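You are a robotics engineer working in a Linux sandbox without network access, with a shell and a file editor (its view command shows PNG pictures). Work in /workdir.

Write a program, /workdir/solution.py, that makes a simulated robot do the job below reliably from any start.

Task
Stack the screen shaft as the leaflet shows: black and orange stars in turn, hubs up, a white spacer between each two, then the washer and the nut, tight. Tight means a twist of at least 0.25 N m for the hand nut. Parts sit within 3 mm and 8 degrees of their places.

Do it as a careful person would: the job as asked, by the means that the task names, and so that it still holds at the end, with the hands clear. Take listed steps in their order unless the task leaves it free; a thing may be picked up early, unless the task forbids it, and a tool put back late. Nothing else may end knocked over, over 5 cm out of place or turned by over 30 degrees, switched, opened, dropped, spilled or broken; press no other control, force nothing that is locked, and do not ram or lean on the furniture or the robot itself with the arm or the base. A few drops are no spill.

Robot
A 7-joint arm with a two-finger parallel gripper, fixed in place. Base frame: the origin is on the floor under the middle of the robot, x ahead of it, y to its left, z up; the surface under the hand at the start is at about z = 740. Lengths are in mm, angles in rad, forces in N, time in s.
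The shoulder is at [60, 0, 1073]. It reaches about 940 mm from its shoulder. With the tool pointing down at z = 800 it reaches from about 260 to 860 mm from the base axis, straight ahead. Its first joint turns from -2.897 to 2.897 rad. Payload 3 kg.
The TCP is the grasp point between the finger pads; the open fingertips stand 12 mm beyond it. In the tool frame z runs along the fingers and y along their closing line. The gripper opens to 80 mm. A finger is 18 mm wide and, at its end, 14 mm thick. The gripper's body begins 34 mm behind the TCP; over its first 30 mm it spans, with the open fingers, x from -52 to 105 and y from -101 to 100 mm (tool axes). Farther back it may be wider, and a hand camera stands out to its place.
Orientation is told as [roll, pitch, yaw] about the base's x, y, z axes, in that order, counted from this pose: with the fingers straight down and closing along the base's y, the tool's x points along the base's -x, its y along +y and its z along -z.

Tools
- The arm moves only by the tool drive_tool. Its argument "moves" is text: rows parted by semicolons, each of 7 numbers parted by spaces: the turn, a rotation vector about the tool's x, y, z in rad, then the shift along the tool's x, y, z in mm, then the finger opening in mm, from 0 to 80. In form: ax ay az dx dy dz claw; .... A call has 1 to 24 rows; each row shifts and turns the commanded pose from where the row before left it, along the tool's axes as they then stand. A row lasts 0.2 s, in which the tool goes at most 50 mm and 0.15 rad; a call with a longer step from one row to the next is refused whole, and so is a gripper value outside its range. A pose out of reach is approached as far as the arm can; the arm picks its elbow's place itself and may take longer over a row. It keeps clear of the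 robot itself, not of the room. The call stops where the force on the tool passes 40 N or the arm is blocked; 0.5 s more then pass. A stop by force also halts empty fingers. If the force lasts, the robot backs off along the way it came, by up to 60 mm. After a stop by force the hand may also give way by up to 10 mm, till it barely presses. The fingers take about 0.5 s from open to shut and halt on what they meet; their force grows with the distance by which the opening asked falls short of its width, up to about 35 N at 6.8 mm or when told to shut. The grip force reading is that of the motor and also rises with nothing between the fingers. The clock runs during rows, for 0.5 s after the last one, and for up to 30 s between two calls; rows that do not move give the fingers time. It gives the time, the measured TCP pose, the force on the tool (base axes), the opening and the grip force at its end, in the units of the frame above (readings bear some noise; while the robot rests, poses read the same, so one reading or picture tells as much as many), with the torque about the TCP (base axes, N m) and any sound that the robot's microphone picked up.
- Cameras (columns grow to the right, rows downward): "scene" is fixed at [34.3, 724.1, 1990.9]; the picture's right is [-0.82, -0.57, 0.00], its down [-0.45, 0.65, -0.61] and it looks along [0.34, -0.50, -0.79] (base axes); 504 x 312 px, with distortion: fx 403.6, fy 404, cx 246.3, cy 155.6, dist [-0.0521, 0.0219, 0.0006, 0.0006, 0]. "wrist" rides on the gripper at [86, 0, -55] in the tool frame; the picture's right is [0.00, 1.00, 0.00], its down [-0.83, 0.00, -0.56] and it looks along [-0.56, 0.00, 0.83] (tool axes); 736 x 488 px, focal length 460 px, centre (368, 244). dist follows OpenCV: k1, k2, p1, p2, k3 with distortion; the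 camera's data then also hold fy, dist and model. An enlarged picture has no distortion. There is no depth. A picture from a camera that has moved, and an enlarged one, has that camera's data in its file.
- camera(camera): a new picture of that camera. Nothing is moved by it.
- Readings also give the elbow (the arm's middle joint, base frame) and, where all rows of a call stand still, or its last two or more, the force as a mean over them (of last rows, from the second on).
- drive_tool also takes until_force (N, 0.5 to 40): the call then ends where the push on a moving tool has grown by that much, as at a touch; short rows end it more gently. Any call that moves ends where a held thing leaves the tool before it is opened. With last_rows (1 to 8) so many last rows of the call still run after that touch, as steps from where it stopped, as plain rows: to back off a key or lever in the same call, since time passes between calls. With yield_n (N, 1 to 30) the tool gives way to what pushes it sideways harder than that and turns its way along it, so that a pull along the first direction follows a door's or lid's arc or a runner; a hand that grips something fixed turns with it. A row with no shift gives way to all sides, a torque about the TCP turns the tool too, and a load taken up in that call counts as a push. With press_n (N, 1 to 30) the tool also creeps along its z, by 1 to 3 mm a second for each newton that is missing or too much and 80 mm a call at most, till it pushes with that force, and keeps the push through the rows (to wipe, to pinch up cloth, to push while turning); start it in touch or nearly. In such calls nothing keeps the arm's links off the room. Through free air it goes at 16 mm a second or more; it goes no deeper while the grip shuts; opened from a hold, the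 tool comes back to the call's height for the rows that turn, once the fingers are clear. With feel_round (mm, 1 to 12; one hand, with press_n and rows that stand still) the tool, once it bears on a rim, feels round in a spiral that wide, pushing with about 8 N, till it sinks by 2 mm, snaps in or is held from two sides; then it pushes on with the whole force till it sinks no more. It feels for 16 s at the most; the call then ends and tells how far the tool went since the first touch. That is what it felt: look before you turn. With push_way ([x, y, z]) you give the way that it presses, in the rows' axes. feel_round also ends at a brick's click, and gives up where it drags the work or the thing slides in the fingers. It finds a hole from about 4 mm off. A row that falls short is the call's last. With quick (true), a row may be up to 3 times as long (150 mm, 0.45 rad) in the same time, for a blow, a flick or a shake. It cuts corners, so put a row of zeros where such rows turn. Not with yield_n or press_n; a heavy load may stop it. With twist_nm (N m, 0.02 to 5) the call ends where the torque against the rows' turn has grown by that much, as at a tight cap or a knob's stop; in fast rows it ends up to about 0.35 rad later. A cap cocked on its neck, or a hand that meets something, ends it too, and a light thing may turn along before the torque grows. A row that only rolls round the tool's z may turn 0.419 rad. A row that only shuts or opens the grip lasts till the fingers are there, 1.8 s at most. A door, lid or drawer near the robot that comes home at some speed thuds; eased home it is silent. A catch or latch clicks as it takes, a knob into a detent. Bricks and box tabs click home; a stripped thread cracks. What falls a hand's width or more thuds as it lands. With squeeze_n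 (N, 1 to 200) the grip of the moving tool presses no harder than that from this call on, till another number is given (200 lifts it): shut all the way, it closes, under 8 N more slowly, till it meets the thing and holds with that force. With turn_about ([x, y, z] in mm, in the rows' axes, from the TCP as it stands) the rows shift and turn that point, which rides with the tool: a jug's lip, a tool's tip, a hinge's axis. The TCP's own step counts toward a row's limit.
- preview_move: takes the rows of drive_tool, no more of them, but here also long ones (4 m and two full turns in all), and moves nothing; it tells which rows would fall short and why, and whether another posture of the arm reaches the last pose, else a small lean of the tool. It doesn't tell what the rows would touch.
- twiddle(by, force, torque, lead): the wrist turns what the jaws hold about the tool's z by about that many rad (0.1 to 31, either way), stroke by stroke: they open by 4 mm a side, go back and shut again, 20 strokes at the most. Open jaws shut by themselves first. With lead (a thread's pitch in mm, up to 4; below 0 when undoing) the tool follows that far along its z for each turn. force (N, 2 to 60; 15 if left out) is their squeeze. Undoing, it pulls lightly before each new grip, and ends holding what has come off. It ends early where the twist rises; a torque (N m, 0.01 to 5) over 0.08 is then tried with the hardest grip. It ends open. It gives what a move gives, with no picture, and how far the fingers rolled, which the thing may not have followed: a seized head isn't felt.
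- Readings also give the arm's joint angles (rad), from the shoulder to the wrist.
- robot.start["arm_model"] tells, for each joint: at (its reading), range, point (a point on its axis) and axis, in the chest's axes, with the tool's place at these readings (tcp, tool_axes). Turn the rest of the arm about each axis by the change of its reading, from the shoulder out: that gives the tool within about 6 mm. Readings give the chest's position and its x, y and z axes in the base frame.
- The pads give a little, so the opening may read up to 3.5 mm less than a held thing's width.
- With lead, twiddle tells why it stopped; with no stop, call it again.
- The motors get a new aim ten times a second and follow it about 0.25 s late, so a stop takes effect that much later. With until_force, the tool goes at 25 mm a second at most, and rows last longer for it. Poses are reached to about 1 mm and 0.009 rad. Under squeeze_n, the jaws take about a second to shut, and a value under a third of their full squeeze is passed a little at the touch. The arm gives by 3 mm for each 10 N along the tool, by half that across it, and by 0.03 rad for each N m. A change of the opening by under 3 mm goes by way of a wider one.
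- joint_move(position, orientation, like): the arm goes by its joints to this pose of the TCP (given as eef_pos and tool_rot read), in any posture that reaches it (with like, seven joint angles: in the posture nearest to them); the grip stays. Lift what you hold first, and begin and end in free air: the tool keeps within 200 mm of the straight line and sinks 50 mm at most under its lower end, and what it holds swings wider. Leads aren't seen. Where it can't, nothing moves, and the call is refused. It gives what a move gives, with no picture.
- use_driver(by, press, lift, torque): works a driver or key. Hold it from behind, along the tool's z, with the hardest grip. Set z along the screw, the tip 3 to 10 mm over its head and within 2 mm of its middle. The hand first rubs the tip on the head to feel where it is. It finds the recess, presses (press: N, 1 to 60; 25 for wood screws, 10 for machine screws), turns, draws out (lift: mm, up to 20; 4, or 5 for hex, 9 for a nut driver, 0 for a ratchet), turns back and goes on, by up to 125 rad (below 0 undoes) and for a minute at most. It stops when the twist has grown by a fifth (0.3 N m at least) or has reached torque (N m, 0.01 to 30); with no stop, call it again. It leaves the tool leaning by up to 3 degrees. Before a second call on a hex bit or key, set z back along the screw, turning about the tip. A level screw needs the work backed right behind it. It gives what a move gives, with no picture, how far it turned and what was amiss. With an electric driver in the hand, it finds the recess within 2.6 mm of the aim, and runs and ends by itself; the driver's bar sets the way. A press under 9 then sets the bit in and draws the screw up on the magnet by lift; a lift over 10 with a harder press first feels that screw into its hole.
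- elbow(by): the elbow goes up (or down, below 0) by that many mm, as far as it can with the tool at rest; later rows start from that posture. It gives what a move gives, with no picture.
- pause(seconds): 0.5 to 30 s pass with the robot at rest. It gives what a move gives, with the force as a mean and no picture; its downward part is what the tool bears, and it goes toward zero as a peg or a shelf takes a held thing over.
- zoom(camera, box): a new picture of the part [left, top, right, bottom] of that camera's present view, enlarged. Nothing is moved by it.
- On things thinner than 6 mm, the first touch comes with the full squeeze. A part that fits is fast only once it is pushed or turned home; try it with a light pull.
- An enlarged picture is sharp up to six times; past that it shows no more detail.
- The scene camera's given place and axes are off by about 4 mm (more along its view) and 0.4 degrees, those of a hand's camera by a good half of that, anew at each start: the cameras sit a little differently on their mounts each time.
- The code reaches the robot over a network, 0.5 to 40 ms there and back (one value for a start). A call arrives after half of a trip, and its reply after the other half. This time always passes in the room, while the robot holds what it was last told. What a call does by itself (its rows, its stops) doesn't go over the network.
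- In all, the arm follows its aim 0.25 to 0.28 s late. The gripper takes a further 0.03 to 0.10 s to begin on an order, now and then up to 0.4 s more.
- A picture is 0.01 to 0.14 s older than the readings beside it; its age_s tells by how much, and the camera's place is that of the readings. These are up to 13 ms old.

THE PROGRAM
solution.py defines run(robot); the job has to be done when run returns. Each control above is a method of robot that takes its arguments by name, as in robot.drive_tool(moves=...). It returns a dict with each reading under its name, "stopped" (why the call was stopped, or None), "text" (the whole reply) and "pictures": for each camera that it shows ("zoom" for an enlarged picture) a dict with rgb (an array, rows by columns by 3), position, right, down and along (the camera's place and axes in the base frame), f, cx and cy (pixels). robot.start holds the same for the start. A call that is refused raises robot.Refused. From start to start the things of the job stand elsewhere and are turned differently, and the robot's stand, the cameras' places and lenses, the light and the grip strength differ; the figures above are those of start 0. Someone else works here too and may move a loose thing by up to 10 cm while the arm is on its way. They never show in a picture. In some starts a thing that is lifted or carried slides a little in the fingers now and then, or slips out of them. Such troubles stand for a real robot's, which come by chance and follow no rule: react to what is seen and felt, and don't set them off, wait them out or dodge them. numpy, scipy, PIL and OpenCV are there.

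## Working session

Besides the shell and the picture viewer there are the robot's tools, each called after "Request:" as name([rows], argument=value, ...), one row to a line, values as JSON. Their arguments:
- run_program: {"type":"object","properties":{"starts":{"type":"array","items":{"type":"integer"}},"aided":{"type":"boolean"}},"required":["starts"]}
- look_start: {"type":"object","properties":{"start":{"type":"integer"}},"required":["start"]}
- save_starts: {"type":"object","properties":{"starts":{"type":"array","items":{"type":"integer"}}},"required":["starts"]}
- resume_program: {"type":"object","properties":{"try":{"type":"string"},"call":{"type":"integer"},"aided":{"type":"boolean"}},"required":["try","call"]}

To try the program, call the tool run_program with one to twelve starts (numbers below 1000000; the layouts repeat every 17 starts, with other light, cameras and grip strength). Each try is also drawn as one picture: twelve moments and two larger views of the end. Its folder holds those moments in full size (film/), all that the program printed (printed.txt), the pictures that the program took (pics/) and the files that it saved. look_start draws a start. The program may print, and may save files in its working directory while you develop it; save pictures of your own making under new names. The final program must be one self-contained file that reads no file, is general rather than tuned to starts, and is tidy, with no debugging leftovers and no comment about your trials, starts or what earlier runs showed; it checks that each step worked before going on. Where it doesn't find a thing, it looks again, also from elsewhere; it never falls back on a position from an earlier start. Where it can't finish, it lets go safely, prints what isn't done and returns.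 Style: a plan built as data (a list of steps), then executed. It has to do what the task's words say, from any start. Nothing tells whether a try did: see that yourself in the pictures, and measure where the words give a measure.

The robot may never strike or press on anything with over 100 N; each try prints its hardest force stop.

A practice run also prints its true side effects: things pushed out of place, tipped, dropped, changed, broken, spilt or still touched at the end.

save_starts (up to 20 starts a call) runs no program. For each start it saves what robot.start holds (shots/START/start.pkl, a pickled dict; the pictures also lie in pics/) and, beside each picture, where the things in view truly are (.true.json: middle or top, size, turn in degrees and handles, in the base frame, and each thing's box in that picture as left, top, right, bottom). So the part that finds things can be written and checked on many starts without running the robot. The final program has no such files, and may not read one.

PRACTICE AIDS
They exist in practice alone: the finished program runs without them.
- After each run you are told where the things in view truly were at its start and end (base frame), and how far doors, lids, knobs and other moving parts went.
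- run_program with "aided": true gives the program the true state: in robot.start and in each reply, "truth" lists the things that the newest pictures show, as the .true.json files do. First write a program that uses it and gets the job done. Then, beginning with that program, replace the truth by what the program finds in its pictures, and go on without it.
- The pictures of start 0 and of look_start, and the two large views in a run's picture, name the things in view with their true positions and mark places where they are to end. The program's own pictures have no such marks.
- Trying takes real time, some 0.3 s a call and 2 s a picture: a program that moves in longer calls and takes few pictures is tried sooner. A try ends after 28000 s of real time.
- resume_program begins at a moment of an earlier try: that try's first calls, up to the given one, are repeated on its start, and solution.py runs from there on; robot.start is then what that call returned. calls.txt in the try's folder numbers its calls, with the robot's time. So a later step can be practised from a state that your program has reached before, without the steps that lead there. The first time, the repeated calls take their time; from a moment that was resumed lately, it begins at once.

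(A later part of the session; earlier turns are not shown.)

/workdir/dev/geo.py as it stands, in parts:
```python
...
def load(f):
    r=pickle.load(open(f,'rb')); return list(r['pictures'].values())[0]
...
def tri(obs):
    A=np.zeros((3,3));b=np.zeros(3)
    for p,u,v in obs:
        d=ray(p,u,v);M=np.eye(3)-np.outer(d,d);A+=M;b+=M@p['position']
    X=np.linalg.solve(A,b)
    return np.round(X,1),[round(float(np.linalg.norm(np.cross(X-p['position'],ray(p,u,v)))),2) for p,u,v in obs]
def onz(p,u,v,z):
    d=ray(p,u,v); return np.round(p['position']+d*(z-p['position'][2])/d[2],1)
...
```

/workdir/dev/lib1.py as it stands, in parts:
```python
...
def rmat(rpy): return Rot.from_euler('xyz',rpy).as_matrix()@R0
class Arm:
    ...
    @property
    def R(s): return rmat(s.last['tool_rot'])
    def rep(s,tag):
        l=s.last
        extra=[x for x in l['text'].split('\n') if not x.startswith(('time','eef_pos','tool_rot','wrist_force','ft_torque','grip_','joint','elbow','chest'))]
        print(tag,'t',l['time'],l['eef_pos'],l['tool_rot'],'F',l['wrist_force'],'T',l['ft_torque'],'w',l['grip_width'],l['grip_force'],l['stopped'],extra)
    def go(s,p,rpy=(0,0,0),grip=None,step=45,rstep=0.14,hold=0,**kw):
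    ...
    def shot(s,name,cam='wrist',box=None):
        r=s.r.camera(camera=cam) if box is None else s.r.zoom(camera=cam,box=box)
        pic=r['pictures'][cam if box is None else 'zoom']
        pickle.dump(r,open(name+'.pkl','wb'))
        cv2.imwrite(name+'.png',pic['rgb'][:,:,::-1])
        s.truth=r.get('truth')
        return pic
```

Request:
run_program(starts=[0], aided=true)

```text
start 0: the program ran to its end; ended at 40 s after 42 calls; force stops 0; side effects: none; picture: runs/005_start0/film.png
truly, at the start (base frame, mm): screen star middle [501.0, 127.0, 752.0], turned -73.0 degrees; star spacer middle [750.0, -174.0, 748.0], turned -60.0 degrees; screen star middle [514.0, -230.0, 752.0], turned -83.0 degrees; star spacer middle [667.0, -204.0, 748.0], turned -134.0 degrees; screen star middle [494.0, -434.0, 752.0], turned -90.0 degrees; star spacer middle [658.0, -349.0, 748.0], turned -57.0 degrees; screen star middle [533.0, 317.0, 752.0], turned -76.0 degrees; star spacer middle [787.0, -429.0, 748.0], turned -121.0 degrees; screen star middle [710.0, 180.0, 752.0], turned -40.0 degrees; end washer middle [721.0, -68.0, 745.0], turned -63.0 degrees; hand nut middle [763.0, 312.0, 750.0], turned -85.0 degrees
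truly, at the end (base frame, mm): screen star middle [590.0, -50.0, 786.0], turned -90.0 degrees; star spacer middle [750.0, -174.0, 748.0], turned -60.0 degrees; screen star middle [514.0, -230.0, 752.0], turned -83.0 degrees; star spacer middle [667.0, -204.0, 748.0], turned -134.0 degrees; screen star middle [494.0, -434.0, 752.0], turned -90.0 degrees; star spacer middle [658.0, -349.0, 748.0], turned -57.0 degrees; screen star middle [533.0, 317.0, 752.0], turned -76.0 degrees; star spacer middle [787.0, -429.0, 748.0], turned -121.0 degrees; screen star middle [710.0, 180.0, 752.0], turned -40.0 degrees; end washer middle [721.0, -68.0, 745.0], turned -63.0 degrees; hand nut middle [763.0, 312.0, 750.0], turned -85.0 degrees; leaflet middle [912.0, -12.0, 873.0], turned -90.0 degrees
ng outside); the commanded pose is now the measured one ['the forearm leant on something, up to 23 N', 'stops so far: 2', 'stopped in row 4: the arm was blocked (forearm on something outside); the commanded pose is now the measured one']
jaw 0 t 28.8 [667.6, -208.9, 784.8] [0.002, -0.004, -0.775] F [0.0, 0.3, 0.3] T [0.0, -0.02, -0.01] w 0.1 27.2 None ['mean force: [0.2, -0.22, 0.0]', 'the forearm leant on something, up to 8 N', 'stops so far: 2']
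go [ 667 -204  795] [ 0.     0.    -0.768] t 29.8 [667.0, -208.1, 789.5] [0.004, -0.004, -0.779] F [-0.8, 0.4, -0.1] T [-0.03, 0.0, 0.05] w 0.1 27.4 stopped in row 1: the arm was blocked; the commanded pose is now the measured one ['the forearm leant on something, up to 19 N', 'stops so far: 3', 'stopped in row 1: the arm was blocked; the commanded pose is now the measured one']
go [ 667 -204 1030] [ 0.     0.    -0.768] t 31.5 [665.2, -203.2, 1028.7] [-0.004, 0.002, -0.766] F [0.4, -0.5, -0.2] T [0.01, 0.01, 0.02] w 0.1 27.2 None ['the forearm leant on something, up to 6 N', 'stops so far: 3']
go [ 591.3  -49.7 1030. ] [0 0 0] t 33.7 [591.9, -48.8, 1030.3] [-0.002, -0.002, 0.002] F [-0.3, 0.0, -0.2] T [-0.01, 0.0, 0.01] w 0.1 26.9 None ['mean force: [-0.19, 0.44, 0.08]', 'stops so far: 3']
go [591.3 -49.7 990. ] [0 0 0] t 36.1 [591.1, -49.3, 994.5] [-0.002, -0.002, 0.0] F [-0.3, 0.0, 0.6] T [-0.02, -0.02, 0.0] w 0.1 27.5 stopped in row 5: the force on the tool changed by as much as was asked; the commanded pose now lies on the row's line, as far along as the tool got ['stops so far: 3', "stopped in row 5: the force on the tool changed by as much as was asked; the commanded pose now lies on the row's line, as far along as the tool got"]
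go [591.3 -49.7 955. ] [0 0 0] t 37.3 [591.1, -49.3, 994.5] [-0.002, 0.0, 0.0] F [-0.8, 0.1, 0.2] T [0.03, 0.03, 0.04] w 0.1 27.4 stopped in row 3: the force on the tool changed by as much as was asked; the commanded pose now lies on the row's line, as far along as the tool got ['stops so far: 3', "stopped in row 3: the force on the tool changed by as much as was asked; the commanded pose now lies on the row's line, as far along as the tool got"]
jaw 60 t 38.9 [591.3, -49.4, 994.5] [-0.002, -0.002, 0.002] F [-1.2, 0.6, -0.4] T [0.02, -0.01, -0.02] w 59.9 0.1 None ['mean force: [-0.05, 0.09, 0.11]', 'stops so far: 3']
go [ 591.3  -49.7 1050. ] [0 0 0] t 39.9 [589.7, -50.1, 1048.7] [-0.002, -0.002, 0.002] F [0.5, -0.4, -0.8] T [0.02, 0.03, -0.01] w 59.9 0.0 None ['stops so far: 3']
```

```bash
cd /workdir; tail -n +2 runs/005_start0/printed.txt | head -17 | cut -c1-330; cd runs/005_start0; python3 -c "
import cv2,numpy as np
ims=[cv2.imread(n+'.png') for n in ['b1_at','b1_lift','b1_over','b1_in','b1_done','s1_at']]
cv2.imwrite('../../dev/v2.png',np.vstack([np.hstack(ims[i:i+2]) for i in (0,2,4)]))
"
```

```text
go [ 501  127 1050] [0.    0.    0.297] t 2.6 [499.2, 127.3, 1048.1] [-0.005, 0.002, 0.295] F [0.2, 0.6, -0.8] T [-0.04, -0.03, 0.02] w 70.1 0.1 None []
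go [501 127 820] [0.    0.    0.297] t 4.5 [501.2, 127.7, 819.4] [-0.002, 0.0, 0.297] F [-0.4, 0.5, 0.4] T [0.01, -0.02, 0.0] w 70.1 0.0 None []
go [501 127 776] [0.    0.    0.297] t 5.7 [501.8, 127.3, 775.2] [-0.002, 0.0, 0.297] F [0.2, 0.1, 0.1] T [0.01, -0.02, 0.01] w 70.1 0.0 None []
go [501 127 766] [0.    0.    0.297] t 7.0 [501.0, 126.5, 765.9] [-0.002, 0.0, 0.297] F [-0.3, -0.3, -0.1] T [-0.01, -0.02, -0.02] w 70.1 0.1 None []
jaw 0 t 8.2 [501.1, 126.5, 765.5] [-0.002, -0.002, 0.297] F [0.1, 0.5, -0.4] T [-0.06, -0.05, 0.01] w 45.1 35.0 None ['mean force: [0.2, -0.01, 0.35]']
go [501 127 806] [0.    0.    0.297] t 9.4 [500.9, 127.5, 805.3] [0.0, -0.002, 0.297] F [0.8, -0.1, -1.2] T [0.01, 0.0, -0.03] w 45.1 34.7 None []
go [ 501  127 1030] [0.    0.    0.297] t 11.0 [501.0, 126.0, 1027.0] [0.0, 0.0, 0.297] F [0.4, -0.2, -0.9] T [0.0, 0.0, 0.0] w 45.1 35.0 None []
go [ 591.3  -49.7 1030. ] [0 0 0] t 12.9 [591.7, -50.7, 1030.5] [0.0, 0.004, 0.002] F [0.0, 0.6, -0.3] T [0.0, 0.04, 0.03] w 45.1 35.1 None ['mean force: [-0.23, -0.53, -0.66]']
go [591.3 -49.7 990. ] [0 0 0] t 15.5 [590.9, -50.1, 991.4] [0.0, 0.004, 0.002] F [0.2, 0.0, -1.3] T [-0.01, -0.01, 0.01] w 45.1 35.3 None ['mean force: [0.4, 0.24, -1.05]']
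go [591.3 -49.7 955. ] [0 0 0] t 18.5 [590.5, -49.8, 955.3] [0.0, 0.002, 0.002] F [-1.1, -0.8, -0.6] T [-0.02, -0.01, -0.03] w 45.1 35.2 None []
jaw 60 t 19.9 [590.5, -49.8, 955.3] [0.0, 0.002, 0.002] F [0.5, -0.6, -0.3] T [-0.01, -0.01, -0.02] w 60.1 0.1 None ['mean force: [-0.02, -0.02, -0.27]', 'heard: thud']
go [ 591.3  -49.7 1050. ] [0 0 0] t 21.1 [590.6, -49.2, 1051.7] [0.0, 0.002, 0.002] F [-0.9, 0.1, 0.1] T [-0.01, 0.0, -0.01] w 60.1 0.1 None []
go [ 667 -204 1050] [ 0.     0.    -0.768] t 23.0 [666.5, -202.4, 1049.7] [0.004, 0.004, -0.77] F [-0.4, 0.8, 0.8] T [-0.02, 0.03, 0.0] w 70.3 0.1 None []
go [ 667 -204  820] [ 0.     0.    -0.768] t 24.9 [665.8, -204.1, 821.5] [0.0, -0.002, -0.766] F [0.1, -0.3, 0.8] T [-0.02, -0.01, -0.02] w 70.3 0.0 None []
go [ 667 -204  765] [ 0.     0.    -0.768] t 26.2 [666.5, -207.8, 789.6] [-0.002, 0.0, -0.773] F [-0.8, -0.6, -0.7] T [0.06, 0.01, -0.03] w 70.3 0.2 stopped in row 3: the arm was blocked; the commanded pose is now the measured one ['the forearm leant on something, up to 20 N', 'stops so far: 1', 'stopped in row 3: the arm was bl
go [ 667 -204  755] [ 0.     0.    -0.768] t 27.4 [666.9, -209.2, 784.3] [0.0, -0.003, -0.777] F [0.4, 1.8, -0.7] T [-0.13, 0.05, 0.03] w 70.3 0.0 stopped in row 4: the arm was blocked (forearm on something outside); the commanded pose is now the measured one ['the forearm leant on something, up to 23 N', 'stops so far: 2', 'sto
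jaw 0 t 28.8 [667.6, -208.9, 784.8] [0.002, -0.004, -0.775] F [0.0, 0.3, 0.3] T [0.0, -0.02, -0.01] w 0.1 27.2 None ['mean force: [0.2, -0.22, 0.0]', 'the forearm leant on something, up to 8 N', 'stops so far: 2']
```

View /workdir/dev/v2.png

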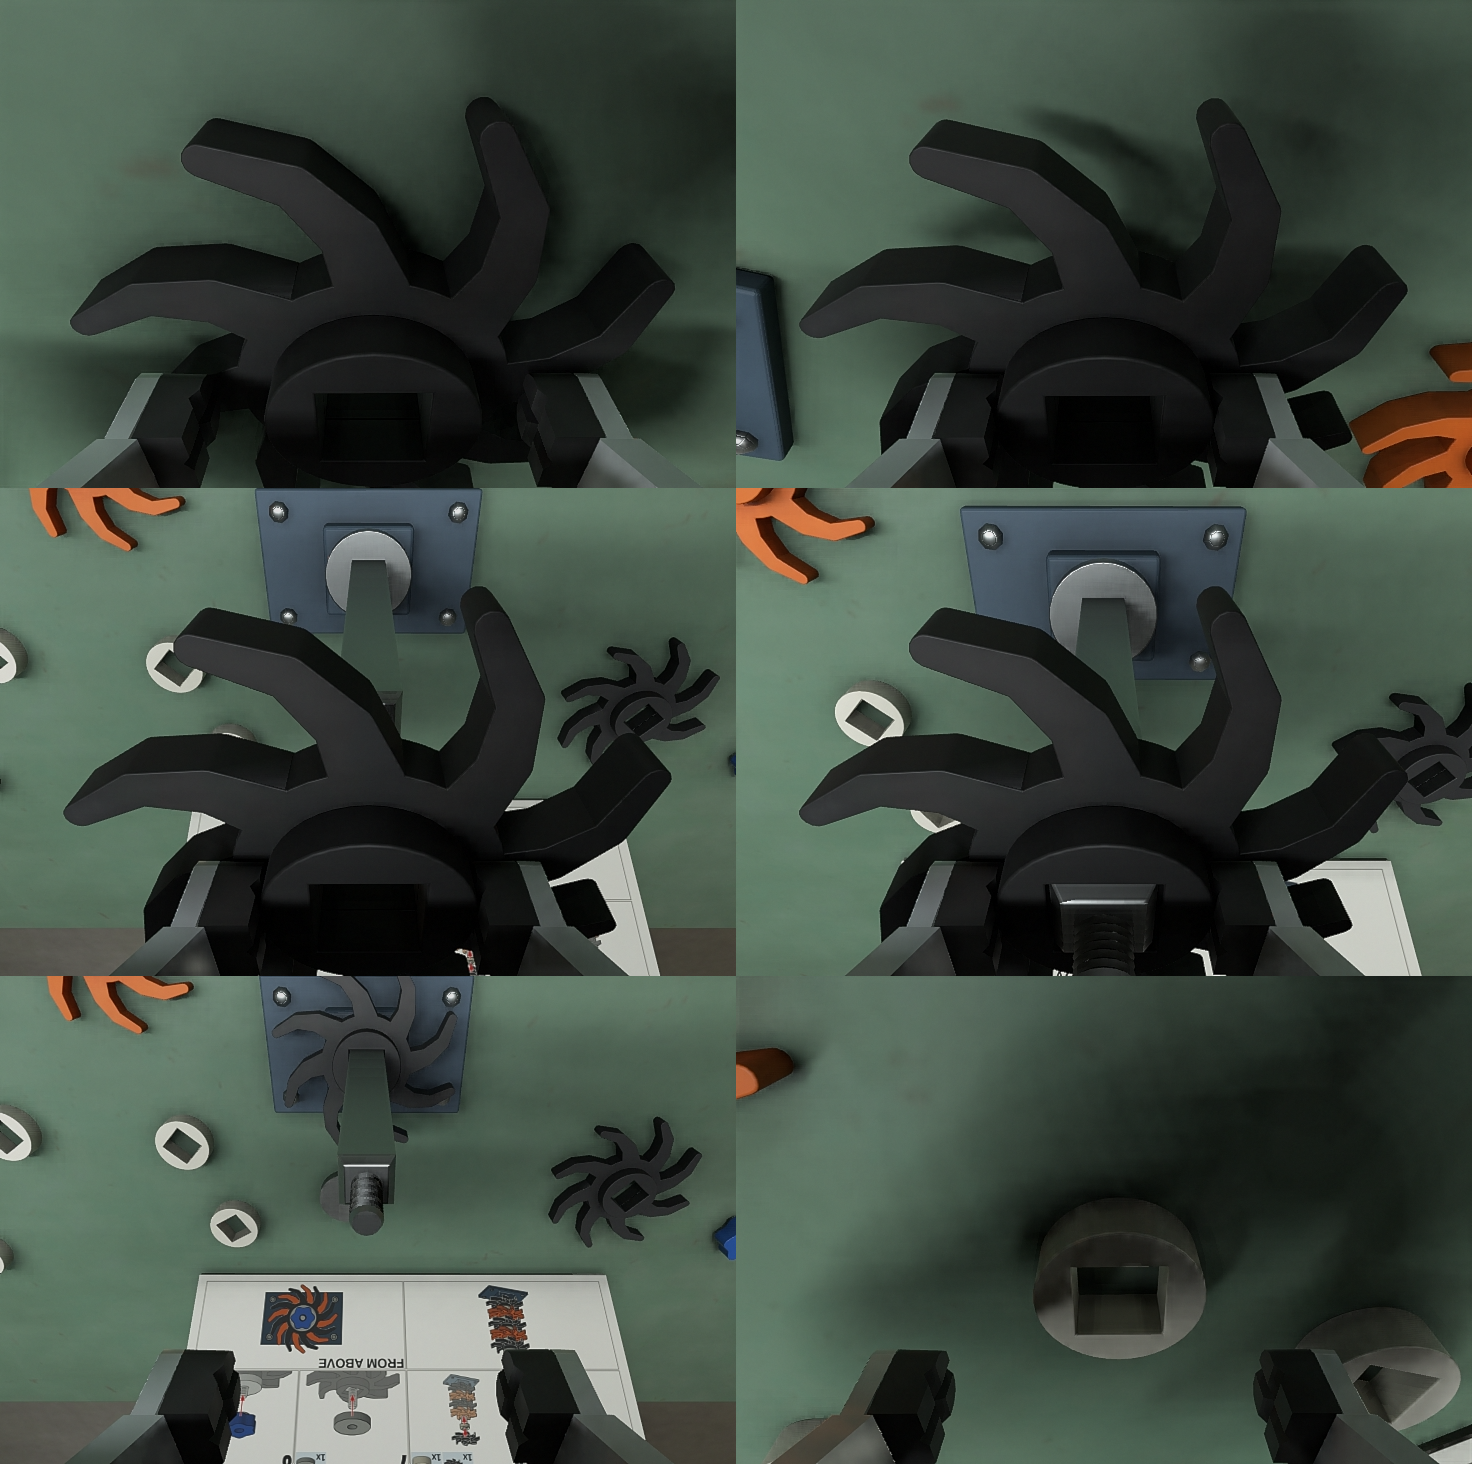

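View /workdir/runs/005_start0/film.png

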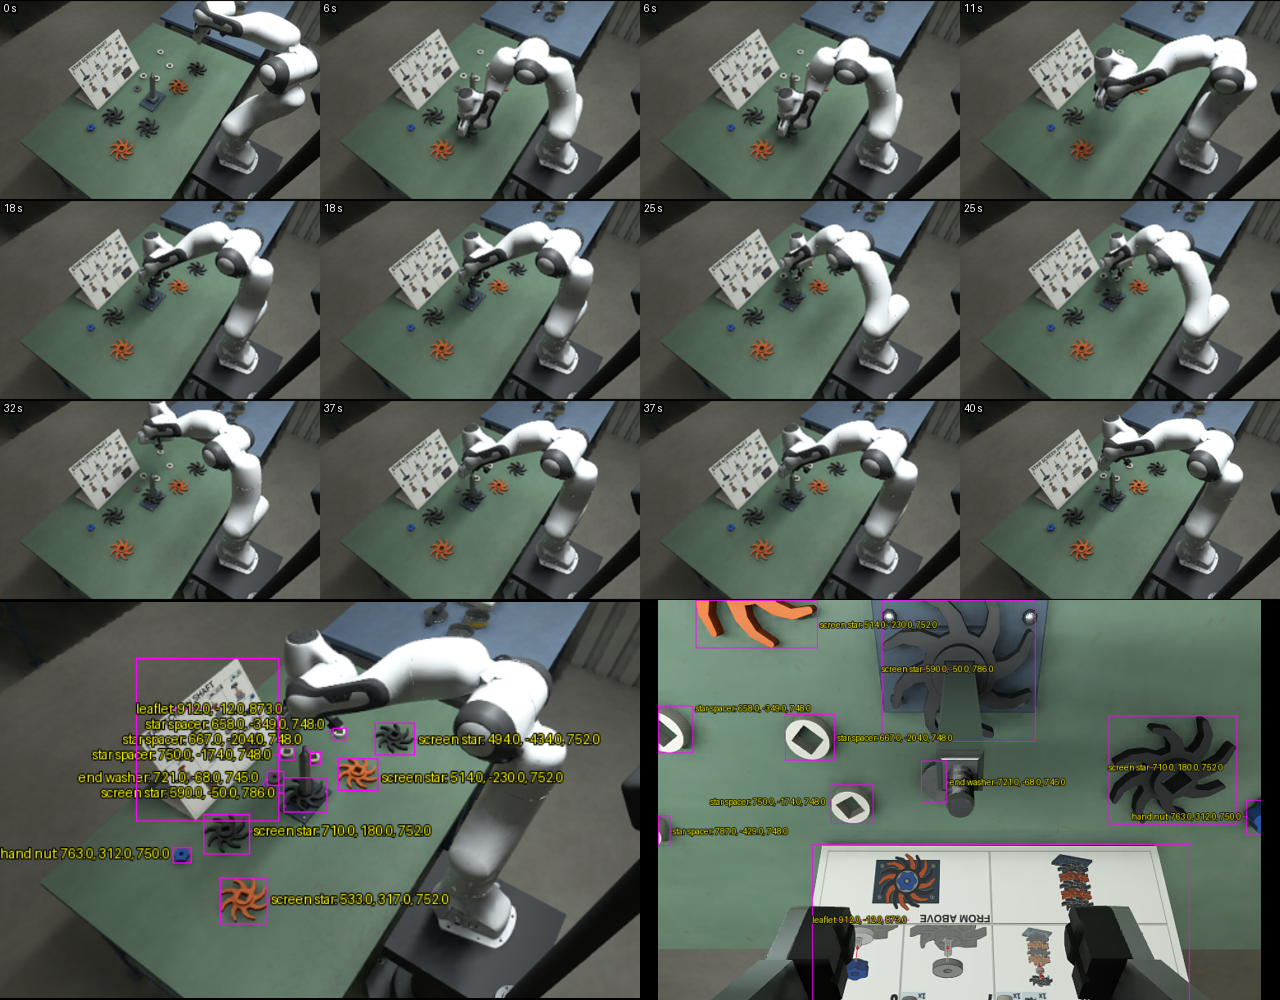

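```bash
cd /workdir; grep -ho '"tilt": [0-9.]*' shots/*/pics/000_scene.true.json | sort | uniq -c; head -1 runs/005_start0/printed.txt | cut -c1-300; cat dev/lib1.py > solution.py; cat >> solution.py <<'E'
def look(a,name,t,dist,pitch,yaw,zoom=None):
    R=rmat((0,pitch,yaw)); al=R@np.array([-0.5623,0,0.8269])
    c=np.array(t)-al*dist
    p=c-R@np.array([86,0,-55.])
    a.go(p,(0,pitch,yaw),hold=2)
    if zoom: a.shot(name+'z',box=[368-368/zoom,244-244/zoom,368+368/zoom,244+244/zoom])
    else: a.shot(name)
def q(a,t): print('  Q',t,a.last['joint angles'],a.last['elbow'],a.last['eef_pos'],a.last['tool_rot'])
def scenezoom(a,name,P,half):
    s=a.r.start['pictures']['scene']; d=np.array(P)-s['position']
    u=s['cx']+s['f']*(d@s['right'])/(d@s['along']); v=s['cy']+s['f']*(d@s['down'])/(d@s['along'])
    a.shot(name,'scene',[u-half*1.6,v-half,u+half*1.6,v+half])
def run(robot):
    a=Arm(robot)
    a.go([500,250,1050],hold=1); q(a,'hi')
    r=robot.preview_move(moves='0 0 0 0 0 250 80'); print(r)
    r=robot.preview_move(moves='0 0 0 -500 0 250 80'); print(r)
    a.go([500,250,850],hold=1); q(a,'lo')
    for i,y in enumerate((0,-1.0,1.0,2.2)):
        a.go([500,250,850],(0,0,y),hold=1); scenezoom(a,'arm%d'%i,[470,230,990],62)
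    a.go([500,250,1050],hold=1); q(a,'hi')
    for by in (-60,-60):
        a.last=robot.elbow(by=by); a.rep('elbow'); q(a,'el')
        for k in range(2):
            a.go([500,250,950-100*k],hold=1); q(a,'down')
        a.go([500,250,850],hold=8); q(a,'wait')
        a.go([500,250,1050],hold=1); q(a,'up')
    for like in ([1.2,0.3,-0.9,1.9,0.3,1.0,0.3],[-0.3,0.3,0.9,1.9,-0.3,1.0,0.3],[0.5,0,0,2,0,1,0.5]):
        a.last=robot.joint_move(position=[500,250,1050],orientation=[0,0,0],like=like); a.rep('jm'); q(a,'jm %s'%like)
        a.cp,a.cR=np.array([500,250,1050.]),rmat((0,0,0))
        for k in range(2):
            a.go([500,250,950-100*k],hold=1); q(a,'down')
        a.go([650,250,850],hold=1); q(a,'out')
        a.go([500,250,850],hold=1); q(a,'in')
        a.go([500,250,1050],hold=1); q(a,'up')
    look(a,'lfa',[880,100,860],480,-0.3,-0.7)
    look(a,'lfb',[880,-10,860],480,-0.3,0)
    look(a,'lfc',[880,-130,860],480,-0.3,0.7)
    look(a,'spa',[667,-204,750],400,0.0,0,6)
    look(a,'waa',[721,-68,745],400,0.0,0.6,6)
    look(a,'nua',[763,312,750],400,0.0,0.4,6)
    look(a,'nub',[763,312,750],360,0.3,0.4,6)
E
```

```text
    187 "tilt": 0
[{'name': 'screen star', 'centre': [501.0, 127.0, 752.0], 'size': [125.0, 126.0, 24.0], 'yaw': -73.0, 'tilt': 0, 'foot_top_z': [740.0, 764.0]}, {'name': 'star spacer', 'centre': [750.0, -174.0, 748.0], 'size': [44.0, 44.0, 16.0], 'yaw': -60.0, 'tilt': 0, 'foot_top_z': [740.0, 756.0]}, {'name': 'scre
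```

Request:
run_program(starts=[0], aided=true)

```text
start 0: the program ran to its end; ended at 82 s after 55 calls; force stops 0; side effects: none; picture: runs/006_start0/film.png
truly, at the start (base frame, mm): screen star middle [501.0, 127.0, 752.0], turned -73.0 degrees; star spacer middle [750.0, -174.0, 748.0], turned -60.0 degrees; screen star middle [514.0, -230.0, 752.0], turned -83.0 degrees; star spacer middle [667.0, -204.0, 748.0], turned -134.0 degrees; screen star middle [494.0, -434.0, 752.0], turned -90.0 degrees; star spacer middle [658.0, -349.0, 748.0], turned -57.0 degrees; screen star middle [533.0, 317.0, 752.0], turned -76.0 degrees; star spacer middle [787.0, -429.0, 748.0], turned -121.0 degrees; screen star middle [710.0, 180.0, 752.0], turned -40.0 degrees; end washer middle [721.0, -68.0, 745.0], turned -63.0 degrees; hand nut middle [763.0, 312.0, 750.0], turned -85.0 degrees
truly, at the end (base frame, mm): screen star middle [501.0, 127.0, 752.0], turned -73.0 degrees; screen star middle [494.0, -434.0, 752.0], turned -90.0 degrees; star spacer middle [658.0, -349.0, 748.0], turned -57.0 degrees; screen star middle [533.0, 317.0, 752.0], turned -76.0 degrees; star spacer middle [787.0, -429.0, 748.0], turned -121.0 degrees; screen star middle [710.0, 180.0, 752.0], turned -40.0 degrees; hand nut middle [763.0, 312.0, 750.0], turned -85.0 degrees; leaflet middle [912.0, -12.0, 873.0], turned -90.0 degrees
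56, -0.007, 0.74, 0.518] [142.6, 49.6, 1385.4] [499.6, 248.4, 950.3] [0.0, -0.002, 0.0]
go [500 250 850] [0 0 0] t 61.9 [499.9, 249.7, 849.1] [-0.001, -0.002, 0.0] F [-0.2, 0.4, -0.4] T [-0.01, 0.02, 0.02] w 80.0 0.0 None []
  Q down [0.459, 0.271, 0.054, 2.381, -0.035, 0.49, 0.541] [204.3, 77.8, 1357.5] [499.9, 249.7, 849.1] [-0.001, -0.002, 0.0]
go [650 250 850] [0 0 0] t 63.4 [651.7, 249.1, 850.2] [-0.001, 0.0, 0.0] F [0.5, 0.4, -0.2] T [0.0, 0.0, 0.0] w 80.0 0.0 None []
  Q out [0.396, 0.572, 0.003, 1.857, -0.005, 0.712, 0.403] [282.9, 92.2, 1295.7] [651.7, 249.1, 850.2] [-0.001, 0.0, 0.0]
go [500 250 850] [0 0 0] t 65.0 [501.3, 250.2, 850.1] [0.0, -0.003, 0.0] F [-1.2, -0.2, 0.4] T [0.0, -0.01, 0.0] w 80.0 0.1 None []
  Q in [0.483, 0.269, 0.03, 2.379, -0.021, 0.49, 0.532] [203.2, 79.2, 1358.1] [501.3, 250.2, 850.1] [0.0, -0.003, 0.0]
go [ 500  250 1050] [0 0 0] t 66.7 [499.2, 248.5, 1051.3] [0.0, -0.003, 0.0] F [-0.1, -0.8, 0.1] T [-0.01, -0.01, 0.01] w 80.0 0.1 None []
  Q up [0.468, -0.106, 0.047, 2.248, 0.003, 0.998, 0.513] [99.9, 27.7, 1391.2] [499.2, 248.5, 1051.3] [0.0, -0.003, 0.0]
go [ 668.3  278.3 1132.3] [ 0.  -0.3 -0.7] t 68.8 [668.3, 277.1, 1131.1] [-0.002, -0.297, -0.702] F [-0.5, -0.8, 0.9] T [0.01, -0.03, 0.0] w 80.0 0.1 None ['mean force: [0.37, 0.23, 0.34]']
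go [ 603.3  -10.  1132.3] [ 0.  -0.3  0. ] t 71.2 [604.4, -12.9, 1133.0] [0.002, -0.302, 0.002] F [0.3, 0.5, 0.7] T [0.01, 0.0, -0.02] w 80.0 0.0 None ['mean force: [-0.33, -0.55, -0.18]']
go [ 668.3 -308.3 1132.3] [ 0.  -0.3  0.7] t 73.6 [669.1, -309.0, 1132.4] [0.002, -0.297, 0.7] F [-0.6, 0.3, -0.6] T [0.04, 0.01, 0.01] w 80.0 0.1 None ['mean force: [0.34, -0.53, -0.18]']
go [ 528.1 -204.  1025.8] [0. 0. 0.] t 75.8 [528.7, -203.3, 1026.0] [-0.003, 0.0, 0.0] F [1.1, 0.2, -0.5] T [0.0, -0.03, -0.01] w 80.0 0.1 None ['mean force: [-0.61, 0.42, -0.18]']
go [ 606.3 -146.4 1020.8] [0.  0.  0.6] t 77.8 [605.6, -145.7, 1020.3] [0.002, 0.002, 0.595] F [0.1, 0.3, 0.0] T [0.03, 0.01, -0.03] w 80.0 0.1 None ['mean force: [0.01, 0.31, 0.11]']
go [ 635.   257.9 1025.8] [0.  0.  0.4] t 80.8 [634.4, 259.0, 1025.4] [-0.004, 0.002, 0.401] F [1.0, -0.5, -0.3] T [0.0, 0.0, -0.04] w 80.0 0.1 None ['mean force: [-0.01, 0.72, 0.18]']
go [ 726.6  296.6 1016.3] [0.  0.3 0.4] t 82.2 [721.7, 295.1, 1018.8] [-0.002, 0.277, 0.403] F [-0.1, 0.0, 0.1] T [0.02, -0.01, -0.02] w 80.0 0.0 None ['out of reach, approached as far as the arm can: row 3 (row 3: the arm is stretched; short by 6.0 mm and 0.017 rad)']
```

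```bash
cd /workdir; grep -v "^go" runs/006_start0/printed.txt | cut -c1-700; cd runs/006_start0; python3 -c "
import cv2,numpy as np
ims=[cv2.imread('arm%d.png'%i) for i in range(4)]
cv2.imwrite('../../dev/v1.png',np.vstack([np.hstack(ims[i:i+2]) for i in (0,2)]))
ims=[cv2.imread(n+'.png') for n in ['lfa','lfb','lfc','spaz','waaz','nuaz']]
cv2.imwrite('../../dev/v2.png',np.vstack([np.hstack(ims[i:i+2]) for i in (0,2,4)]))
"
```

```text
  Q hi [0.093, -0.115, 0.415, 2.248, 0.054, 1.0, 0.476] [93.9, 38.8, 1397.0] [498.5, 249.0, 1050.0] [-0.002, 0.0, 0.0]
{'stopped': None, 'text': 'every row is in reach', 'every row is in reach': '', 'truth': [{'name': 'screen star', 'centre': [501.0, 127.0, 752.0], 'size': [125.0, 126.0, 24.0], 'yaw': -73.0, 'tilt': 0, 'foot_top_z': [740.0, 764.0]}, {'name': 'star spacer', 'centre': [750.0, -174.0, 748.0], 'size': [44.0, 44.0, 16.0], 'yaw': -60.0, 'tilt': 0, 'foot_top_z': [740.0, 756.0]}, {'name': 'screen star', 'centre': [514.0, -230.0, 752.0], 'size': [131.0, 131.0, 24.0], 'yaw': -83.0, 'tilt': 0, 'foot_top_z': [740.0, 764.0]}, {'name': 'star spacer', 'centre': [667.0, -204.0, 748.0], 'size': [44.0, 44.0, 16.0], 'yaw': -134.0, 'tilt': 0, 'foot_top_z': [740.0, 756.0]}, {'name': 'screen star', 'centre': [494
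{'stopped': None, 'text': 'would fall short: row 1 (row 1: the arm is stretched; short by 192.0 mm and 0.0 rad; no clear posture reaches the last pose from here)', 'would fall short': 'row 1 (row 1: the arm is stretched; short by 192.0 mm and 0.0 rad; no clear posture reaches the last pose from here)', 'truth': [{'name': 'screen star', 'centre': [501.0, 127.0, 752.0], 'size': [125.0, 126.0, 24.0], 'yaw': -73.0, 'tilt': 0, 'foot_top_z': [740.0, 764.0]}, {'name': 'star spacer', 'centre': [750.0, -174.0, 748.0], 'size': [44.0, 44.0, 16.0], 'yaw': -60.0, 'tilt': 0, 'foot_top_z': [740.0, 756.0]}, {'name': 'screen star', 'centre': [514.0, -230.0, 752.0], 'size': [131.0, 131.0, 24.0], 'yaw': -83.0,
  Q lo [0.136, 0.291, 0.356, 2.377, -0.209, 0.501, 0.665] [217.4, 52.4, 1355.1] [499.9, 249.3, 848.3] [0.0, 0.0, 0.0]
  Q hi [-0.213, -0.136, 0.714, 2.246, 0.103, 0.998, 0.442] [91.6, 48.7, 1394.4] [499.5, 249.7, 1049.6] [0.0, -0.002, -0.002]
elbow t 20.3 [499.7, 249.8, 1049.3] [0.0, -0.002, 0.0] F [0.1, -0.7, -0.7] T [-0.03, -0.03, 0.01] w 80.0 0.1 None []
  Q el [-1.005, -0.681, 1.349, 2.199, 0.712, 1.216, -0.007] [30.6, 196.9, 1329.0] [499.7, 249.8, 1049.3] [0.0, -0.002, 0.0]
  Q down [-1.161, -0.681, 1.618, 2.288, 0.838, 1.007, -0.063] [54.4, 218.3, 1315.9] [500.6, 251.2, 951.3] [0.0, -0.002, 0.0]
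  Q down [-1.388, -0.742, 1.941, 2.302, 1.021, 0.831, -0.166] [94.8, 248.2, 1281.1] [500.1, 248.7, 851.8] [0.0, -0.002, 0.0]
  Q wait [-1.388, -0.742, 1.941, 2.302, 1.021, 0.829, -0.166] [94.8, 248.2, 1281.1] [500.2, 248.6, 851.9] [0.0, -0.002, 0.0]
  Q up [-1.002, -0.67, 1.344, 2.197, 0.702, 1.215, 0.0] [29.4, 200.0, 1333.9] [500.1, 249.0, 1051.3] [0.0, -0.002, 0.0]
elbow t 28.1 [500.3, 249.1, 1051.6] [0.0, -0.003, 0.0] F [0.2, -0.2, -0.2] T [0.0, 0.02, -0.01] w 80.0 0.0 None []
  Q el [-1.101, -0.949, 1.328, 2.168, 0.929, 1.401, -0.15] [20.6, 252.9, 1273.8] [500.3, 249.1, 1051.6] [0.0, -0.003, 0.0]
  Q down [-1.161, -0.988, 1.539, 2.264, 1.084, 1.23, -0.206] [29.3, 272.1, 1247.7] [499.2, 249.8, 951.5] [0.0, -0.002, 0.0]
  Q down [-1.274, -1.044, 1.789, 2.279, 1.272, 1.08, -0.276] [55.6, 291.3, 1215.1] [498.2, 249.3, 850.8] [0.0, -0.002, -0.002]
  Q wait [-1.274, -1.045, 1.792, 2.278, 1.274, 1.079, -0.276] [56.2, 293.4, 1214.4] [498.1, 249.5, 849.8] [0.0, -0.002, 0.0]
  Q up [-1.1, -0.948, 1.328, 2.171, 0.927, 1.4, -0.15] [19.7, 254.1, 1273.9] [499.8, 248.6, 1051.0] [0.0, -0.003, 0.0]
jm t 39.7 [499.9, 249.5, 1050.0] [0.0, -0.003, -0.003] F [-0.4, -0.5, 0.8] T [0.03, -0.02, 0.02] w 80.0 0.0 None []
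  Q jm [1.2, 0.3, -0.9, 1.9, 0.3, 1.0, 0.3] [1.44, -0.166, -0.897, 2.244, -0.155, 1.004, 0.637] [125.2, -12.2, 1394.9] [499.9, 249.5, 1050.0] [0.0, -0.003, -0.003]
  Q down [1.421, 0.077, -0.904, 2.349, 0.087, 0.747, 0.456] [137.3, 62.8, 1383.2] [500.0, 249.8, 951.2] [0.0, 0.0, -0.002]
  Q down [1.293, 0.363, -0.738, 2.36, 0.469, 0.557, 0.185] [157.7, 146.2, 1344.7] [500.5, 248.4, 852.5] [0.0, 0.0, -0.002]
  Q out [0.988, 0.691, -0.644, 1.836, 0.559, 0.805, 0.056] [238.8, 183.7, 1275.8] [649.8, 248.7, 850.4] [-0.002, 0.002, -0.002]
  Q in [1.295, 0.37, -0.735, 2.363, 0.48, 0.55, 0.178] [159.7, 151.1, 1343.8] [499.2, 248.8, 849.9] [0.0, -0.002, -0.001]
  Q up [1.484, -0.169, -0.939, 2.236, -0.162, 1.012, 0.641] [126.0, -10.1, 1393.9] [501.1, 249.8, 1051.1] [-0.002, 0.0, -0.001]
jm t 50.2 [500.1, 249.8, 1050.0] [0.0, -0.007, 0.0] F [0.2, 0.1, 0.0] T [-0.02, 0.0, 0.01] w 80.0 0.1 None []
  Q jm [-0.3, 0.3, 0.9, 1.9, -0.3, 1.0, 0.3] [-0.002, -0.119, 0.508, 2.248, 0.065, 0.991, 0.468] [92.9, 38.2, 1394.4] [500.1, 249.8, 1050.0] [0.0, -0.007, 0.0]
  Q down [0.005, 0.049, 0.513, 2.353, -0.038, 0.745, 0.546] [150.8, 40.8, 1383.7] [499.4, 250.1, 952.4] [0.0, -0.002, 0.0]
  Q down [0.056, 0.291, 0.435, 2.377, -0.253, 0.511, 0.696] [220.1, 44.3, 1353.8] [499.6, 249.1, 851.8] [-0.001, -0.002, 0.0]
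  Q out [0.047, 0.602, 0.377, 1.859, -0.318, 0.738, 0.6] [300.8, 42.0, 1291.0] [649.3, 248.6, 852.0] [-0.001, 0.0, 0.0]
  Q in [0.054, 0.302, 0.438, 2.374, -0.267, 0.506, 0.709] [222.2, 47.2, 1351.5] [499.9, 250.8, 849.1] [0.0, -0.003, 0.0]
  Q up [0.002, -0.122, 0.504, 2.253, 0.068, 0.993, 0.466] [93.1, 38.2, 1394.8] [498.0, 248.9, 1048.9] [0.0, -0.003, 0.0]
jm t 59.2 [500.4, 250.2, 1050.1] [-0.001, -0.002, 0.0] F [0.4, -0.7, 0.2] T [0.0, 0.01, -0.02] w 80.0 0.1 None []
  Q jm [0.5, 0, 0, 2, 0, 1, 0.5] [0.468, -0.099, 0.049, 2.243, 0.003, 0.997, 0.515] [104.8, 28.9, 1396.9] [500.4, 250.2, 1050.1] [-0.001, -0.002, 0.0]
  Q down [0.459, 0.045, 0.056, 2.356, -0.007, 0.74, 0.518] [142.6, 49.6, 1385.4] [499.6, 248.4, 950.3] [0.0, -0.002, 0.0]
  Q down [0.459, 0.271, 0.054, 2.381, -0.035, 0.49, 0.541] [204.3, 77.8, 1357.5] [499.9, 249.7, 849.1] [-0.001, -0.002, 0.0]
  Q out [0.396, 0.572, 0.003, 1.857, -0.005, 0.712, 0.403] [282.9, 92.2, 1295.7] [651.7, 249.1, 850.2] [-0.001, 0.0, 0.0]
  Q in [0.483, 0.269, 0.03, 2.379, -0.021, 0.49, 0.532] [203.2, 79.2, 1358.1] [501.3, 250.2, 850.1] [0.0, -0.003, 0.0]
  Q up [0.468, -0.106, 0.047, 2.248, 0.003, 0.998, 0.513] [99.9, 27.7, 1391.2] [499.2, 248.5, 1051.3] [0.0, -0.003, 0.0]
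```

View /workdir/dev/v1.png

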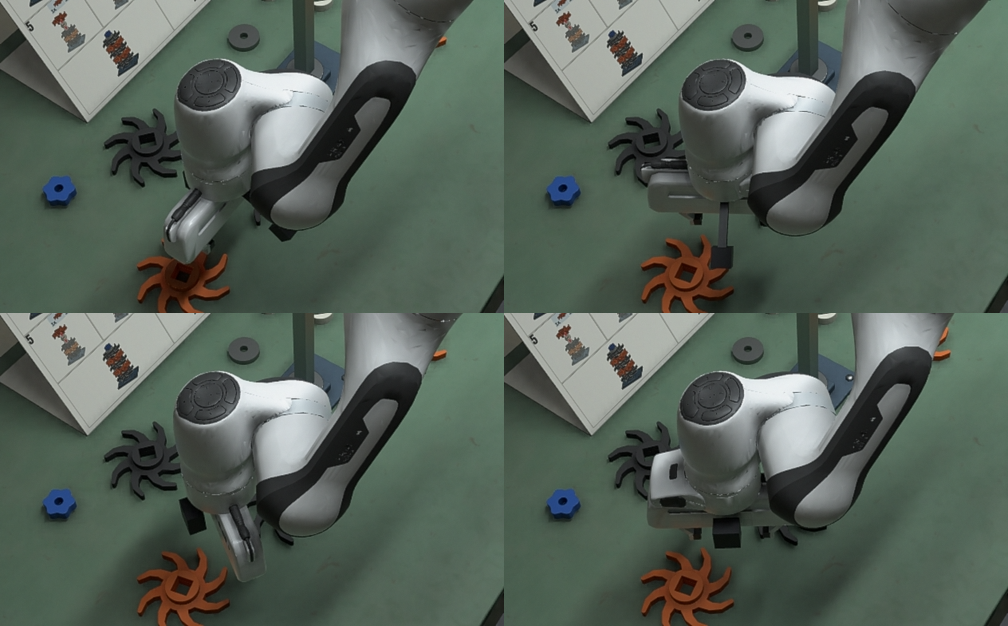

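View /workdir/dev/v2.png

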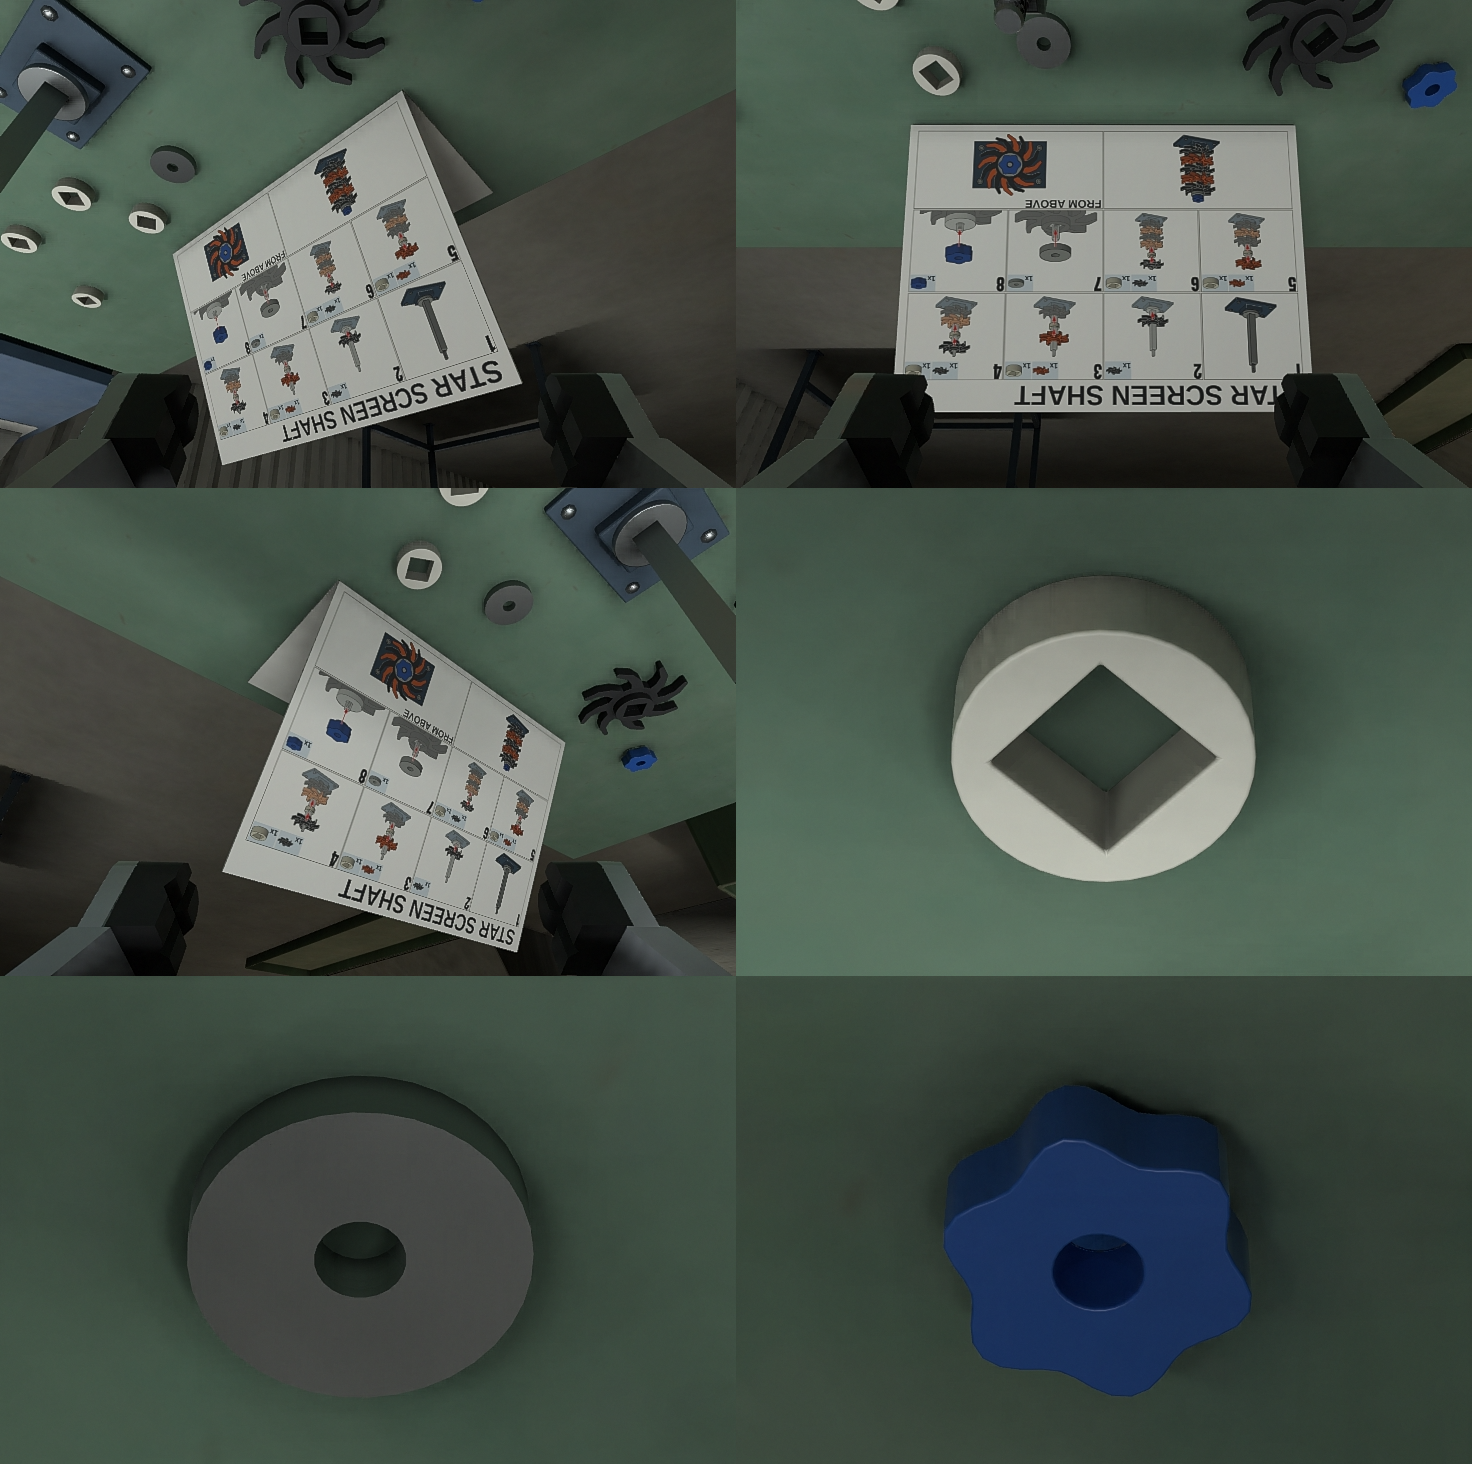

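```bash
cd /workdir; cat > dev/geo2.py <<'E'
import sys; sys.path.insert(0,'dev')
from geo import *
D='runs/006_start0/'
a,b,c=[load(D+n+'.pkl') for n in ['lfa','lfb','lfc']]
print('foot -y',tri([(a,173,254),(b,175,125),(c,340,93)]))
print('foot +y',tri([(a,402,91),(b,559,125),(c,565,255)]))
print('top -y',tri([(a,222,465),(c,222,384)]))
print('top +y',tri([(a,522,384),(c,518,463)]))
print('rear',onz(a,492,192,740),onz(c,247,195,740))
def rect(p,c,z,half,res):
    g=np.arange(-half,half,res)+res/2
    X,Y=np.meshgrid(c[0]+g,c[1]+g)
    d=np.stack([X,Y,np.full_like(X,z)],-1)-p['position']
    u=p['cx']+p['f']*(d@p['right'])/(d@p['along']);v=p['cy']+p['f']*(d@p['down'])/(d@p['along'])
    return cv2.remap(p['rgb'],u.astype('f4'),v.astype('f4'),cv2.INTER_CUBIC)[:,:,::-1].copy()
o=load('runs/004_start0/so_topz.pkl'); k=load('runs/004_start0/sb_topz.pkl'); n=load(D+'nubz.pkl')
ims=[rect(o,(514,-230),752,70,0.2),rect(k,(501,127),752,70,0.2),rect(n,(763,312),760,28,0.08),rect(load(D+'waaz.pkl'),(721,-68),750,28,0.08)]
for im in ims:
    for t in range(0,700,50):
        im[t,::4]=255; im[::4,t]=255
cv2.imwrite('dev/v1.png',np.vstack([np.hstack(ims[:2]),np.hstack(ims[2:])]))
E
python3 dev/geo2.py
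```

```text
foot -y (array([ 816.7, -220.2,  748.1]), [0.49, 0.14, 0.38])
foot +y (array([817.3, 196.8, 748.9]), [0.88, 0.73, 1.47])
top -y (array([ 965.3, -221.7, 1006.6]), [0.55, 0.55])
top +y (array([ 964.6,  197.3, 1006.8]), [0.19, 0.19])
rear [1010.8  194.5  740. ] [1016.7 -218.4  740. ]
```

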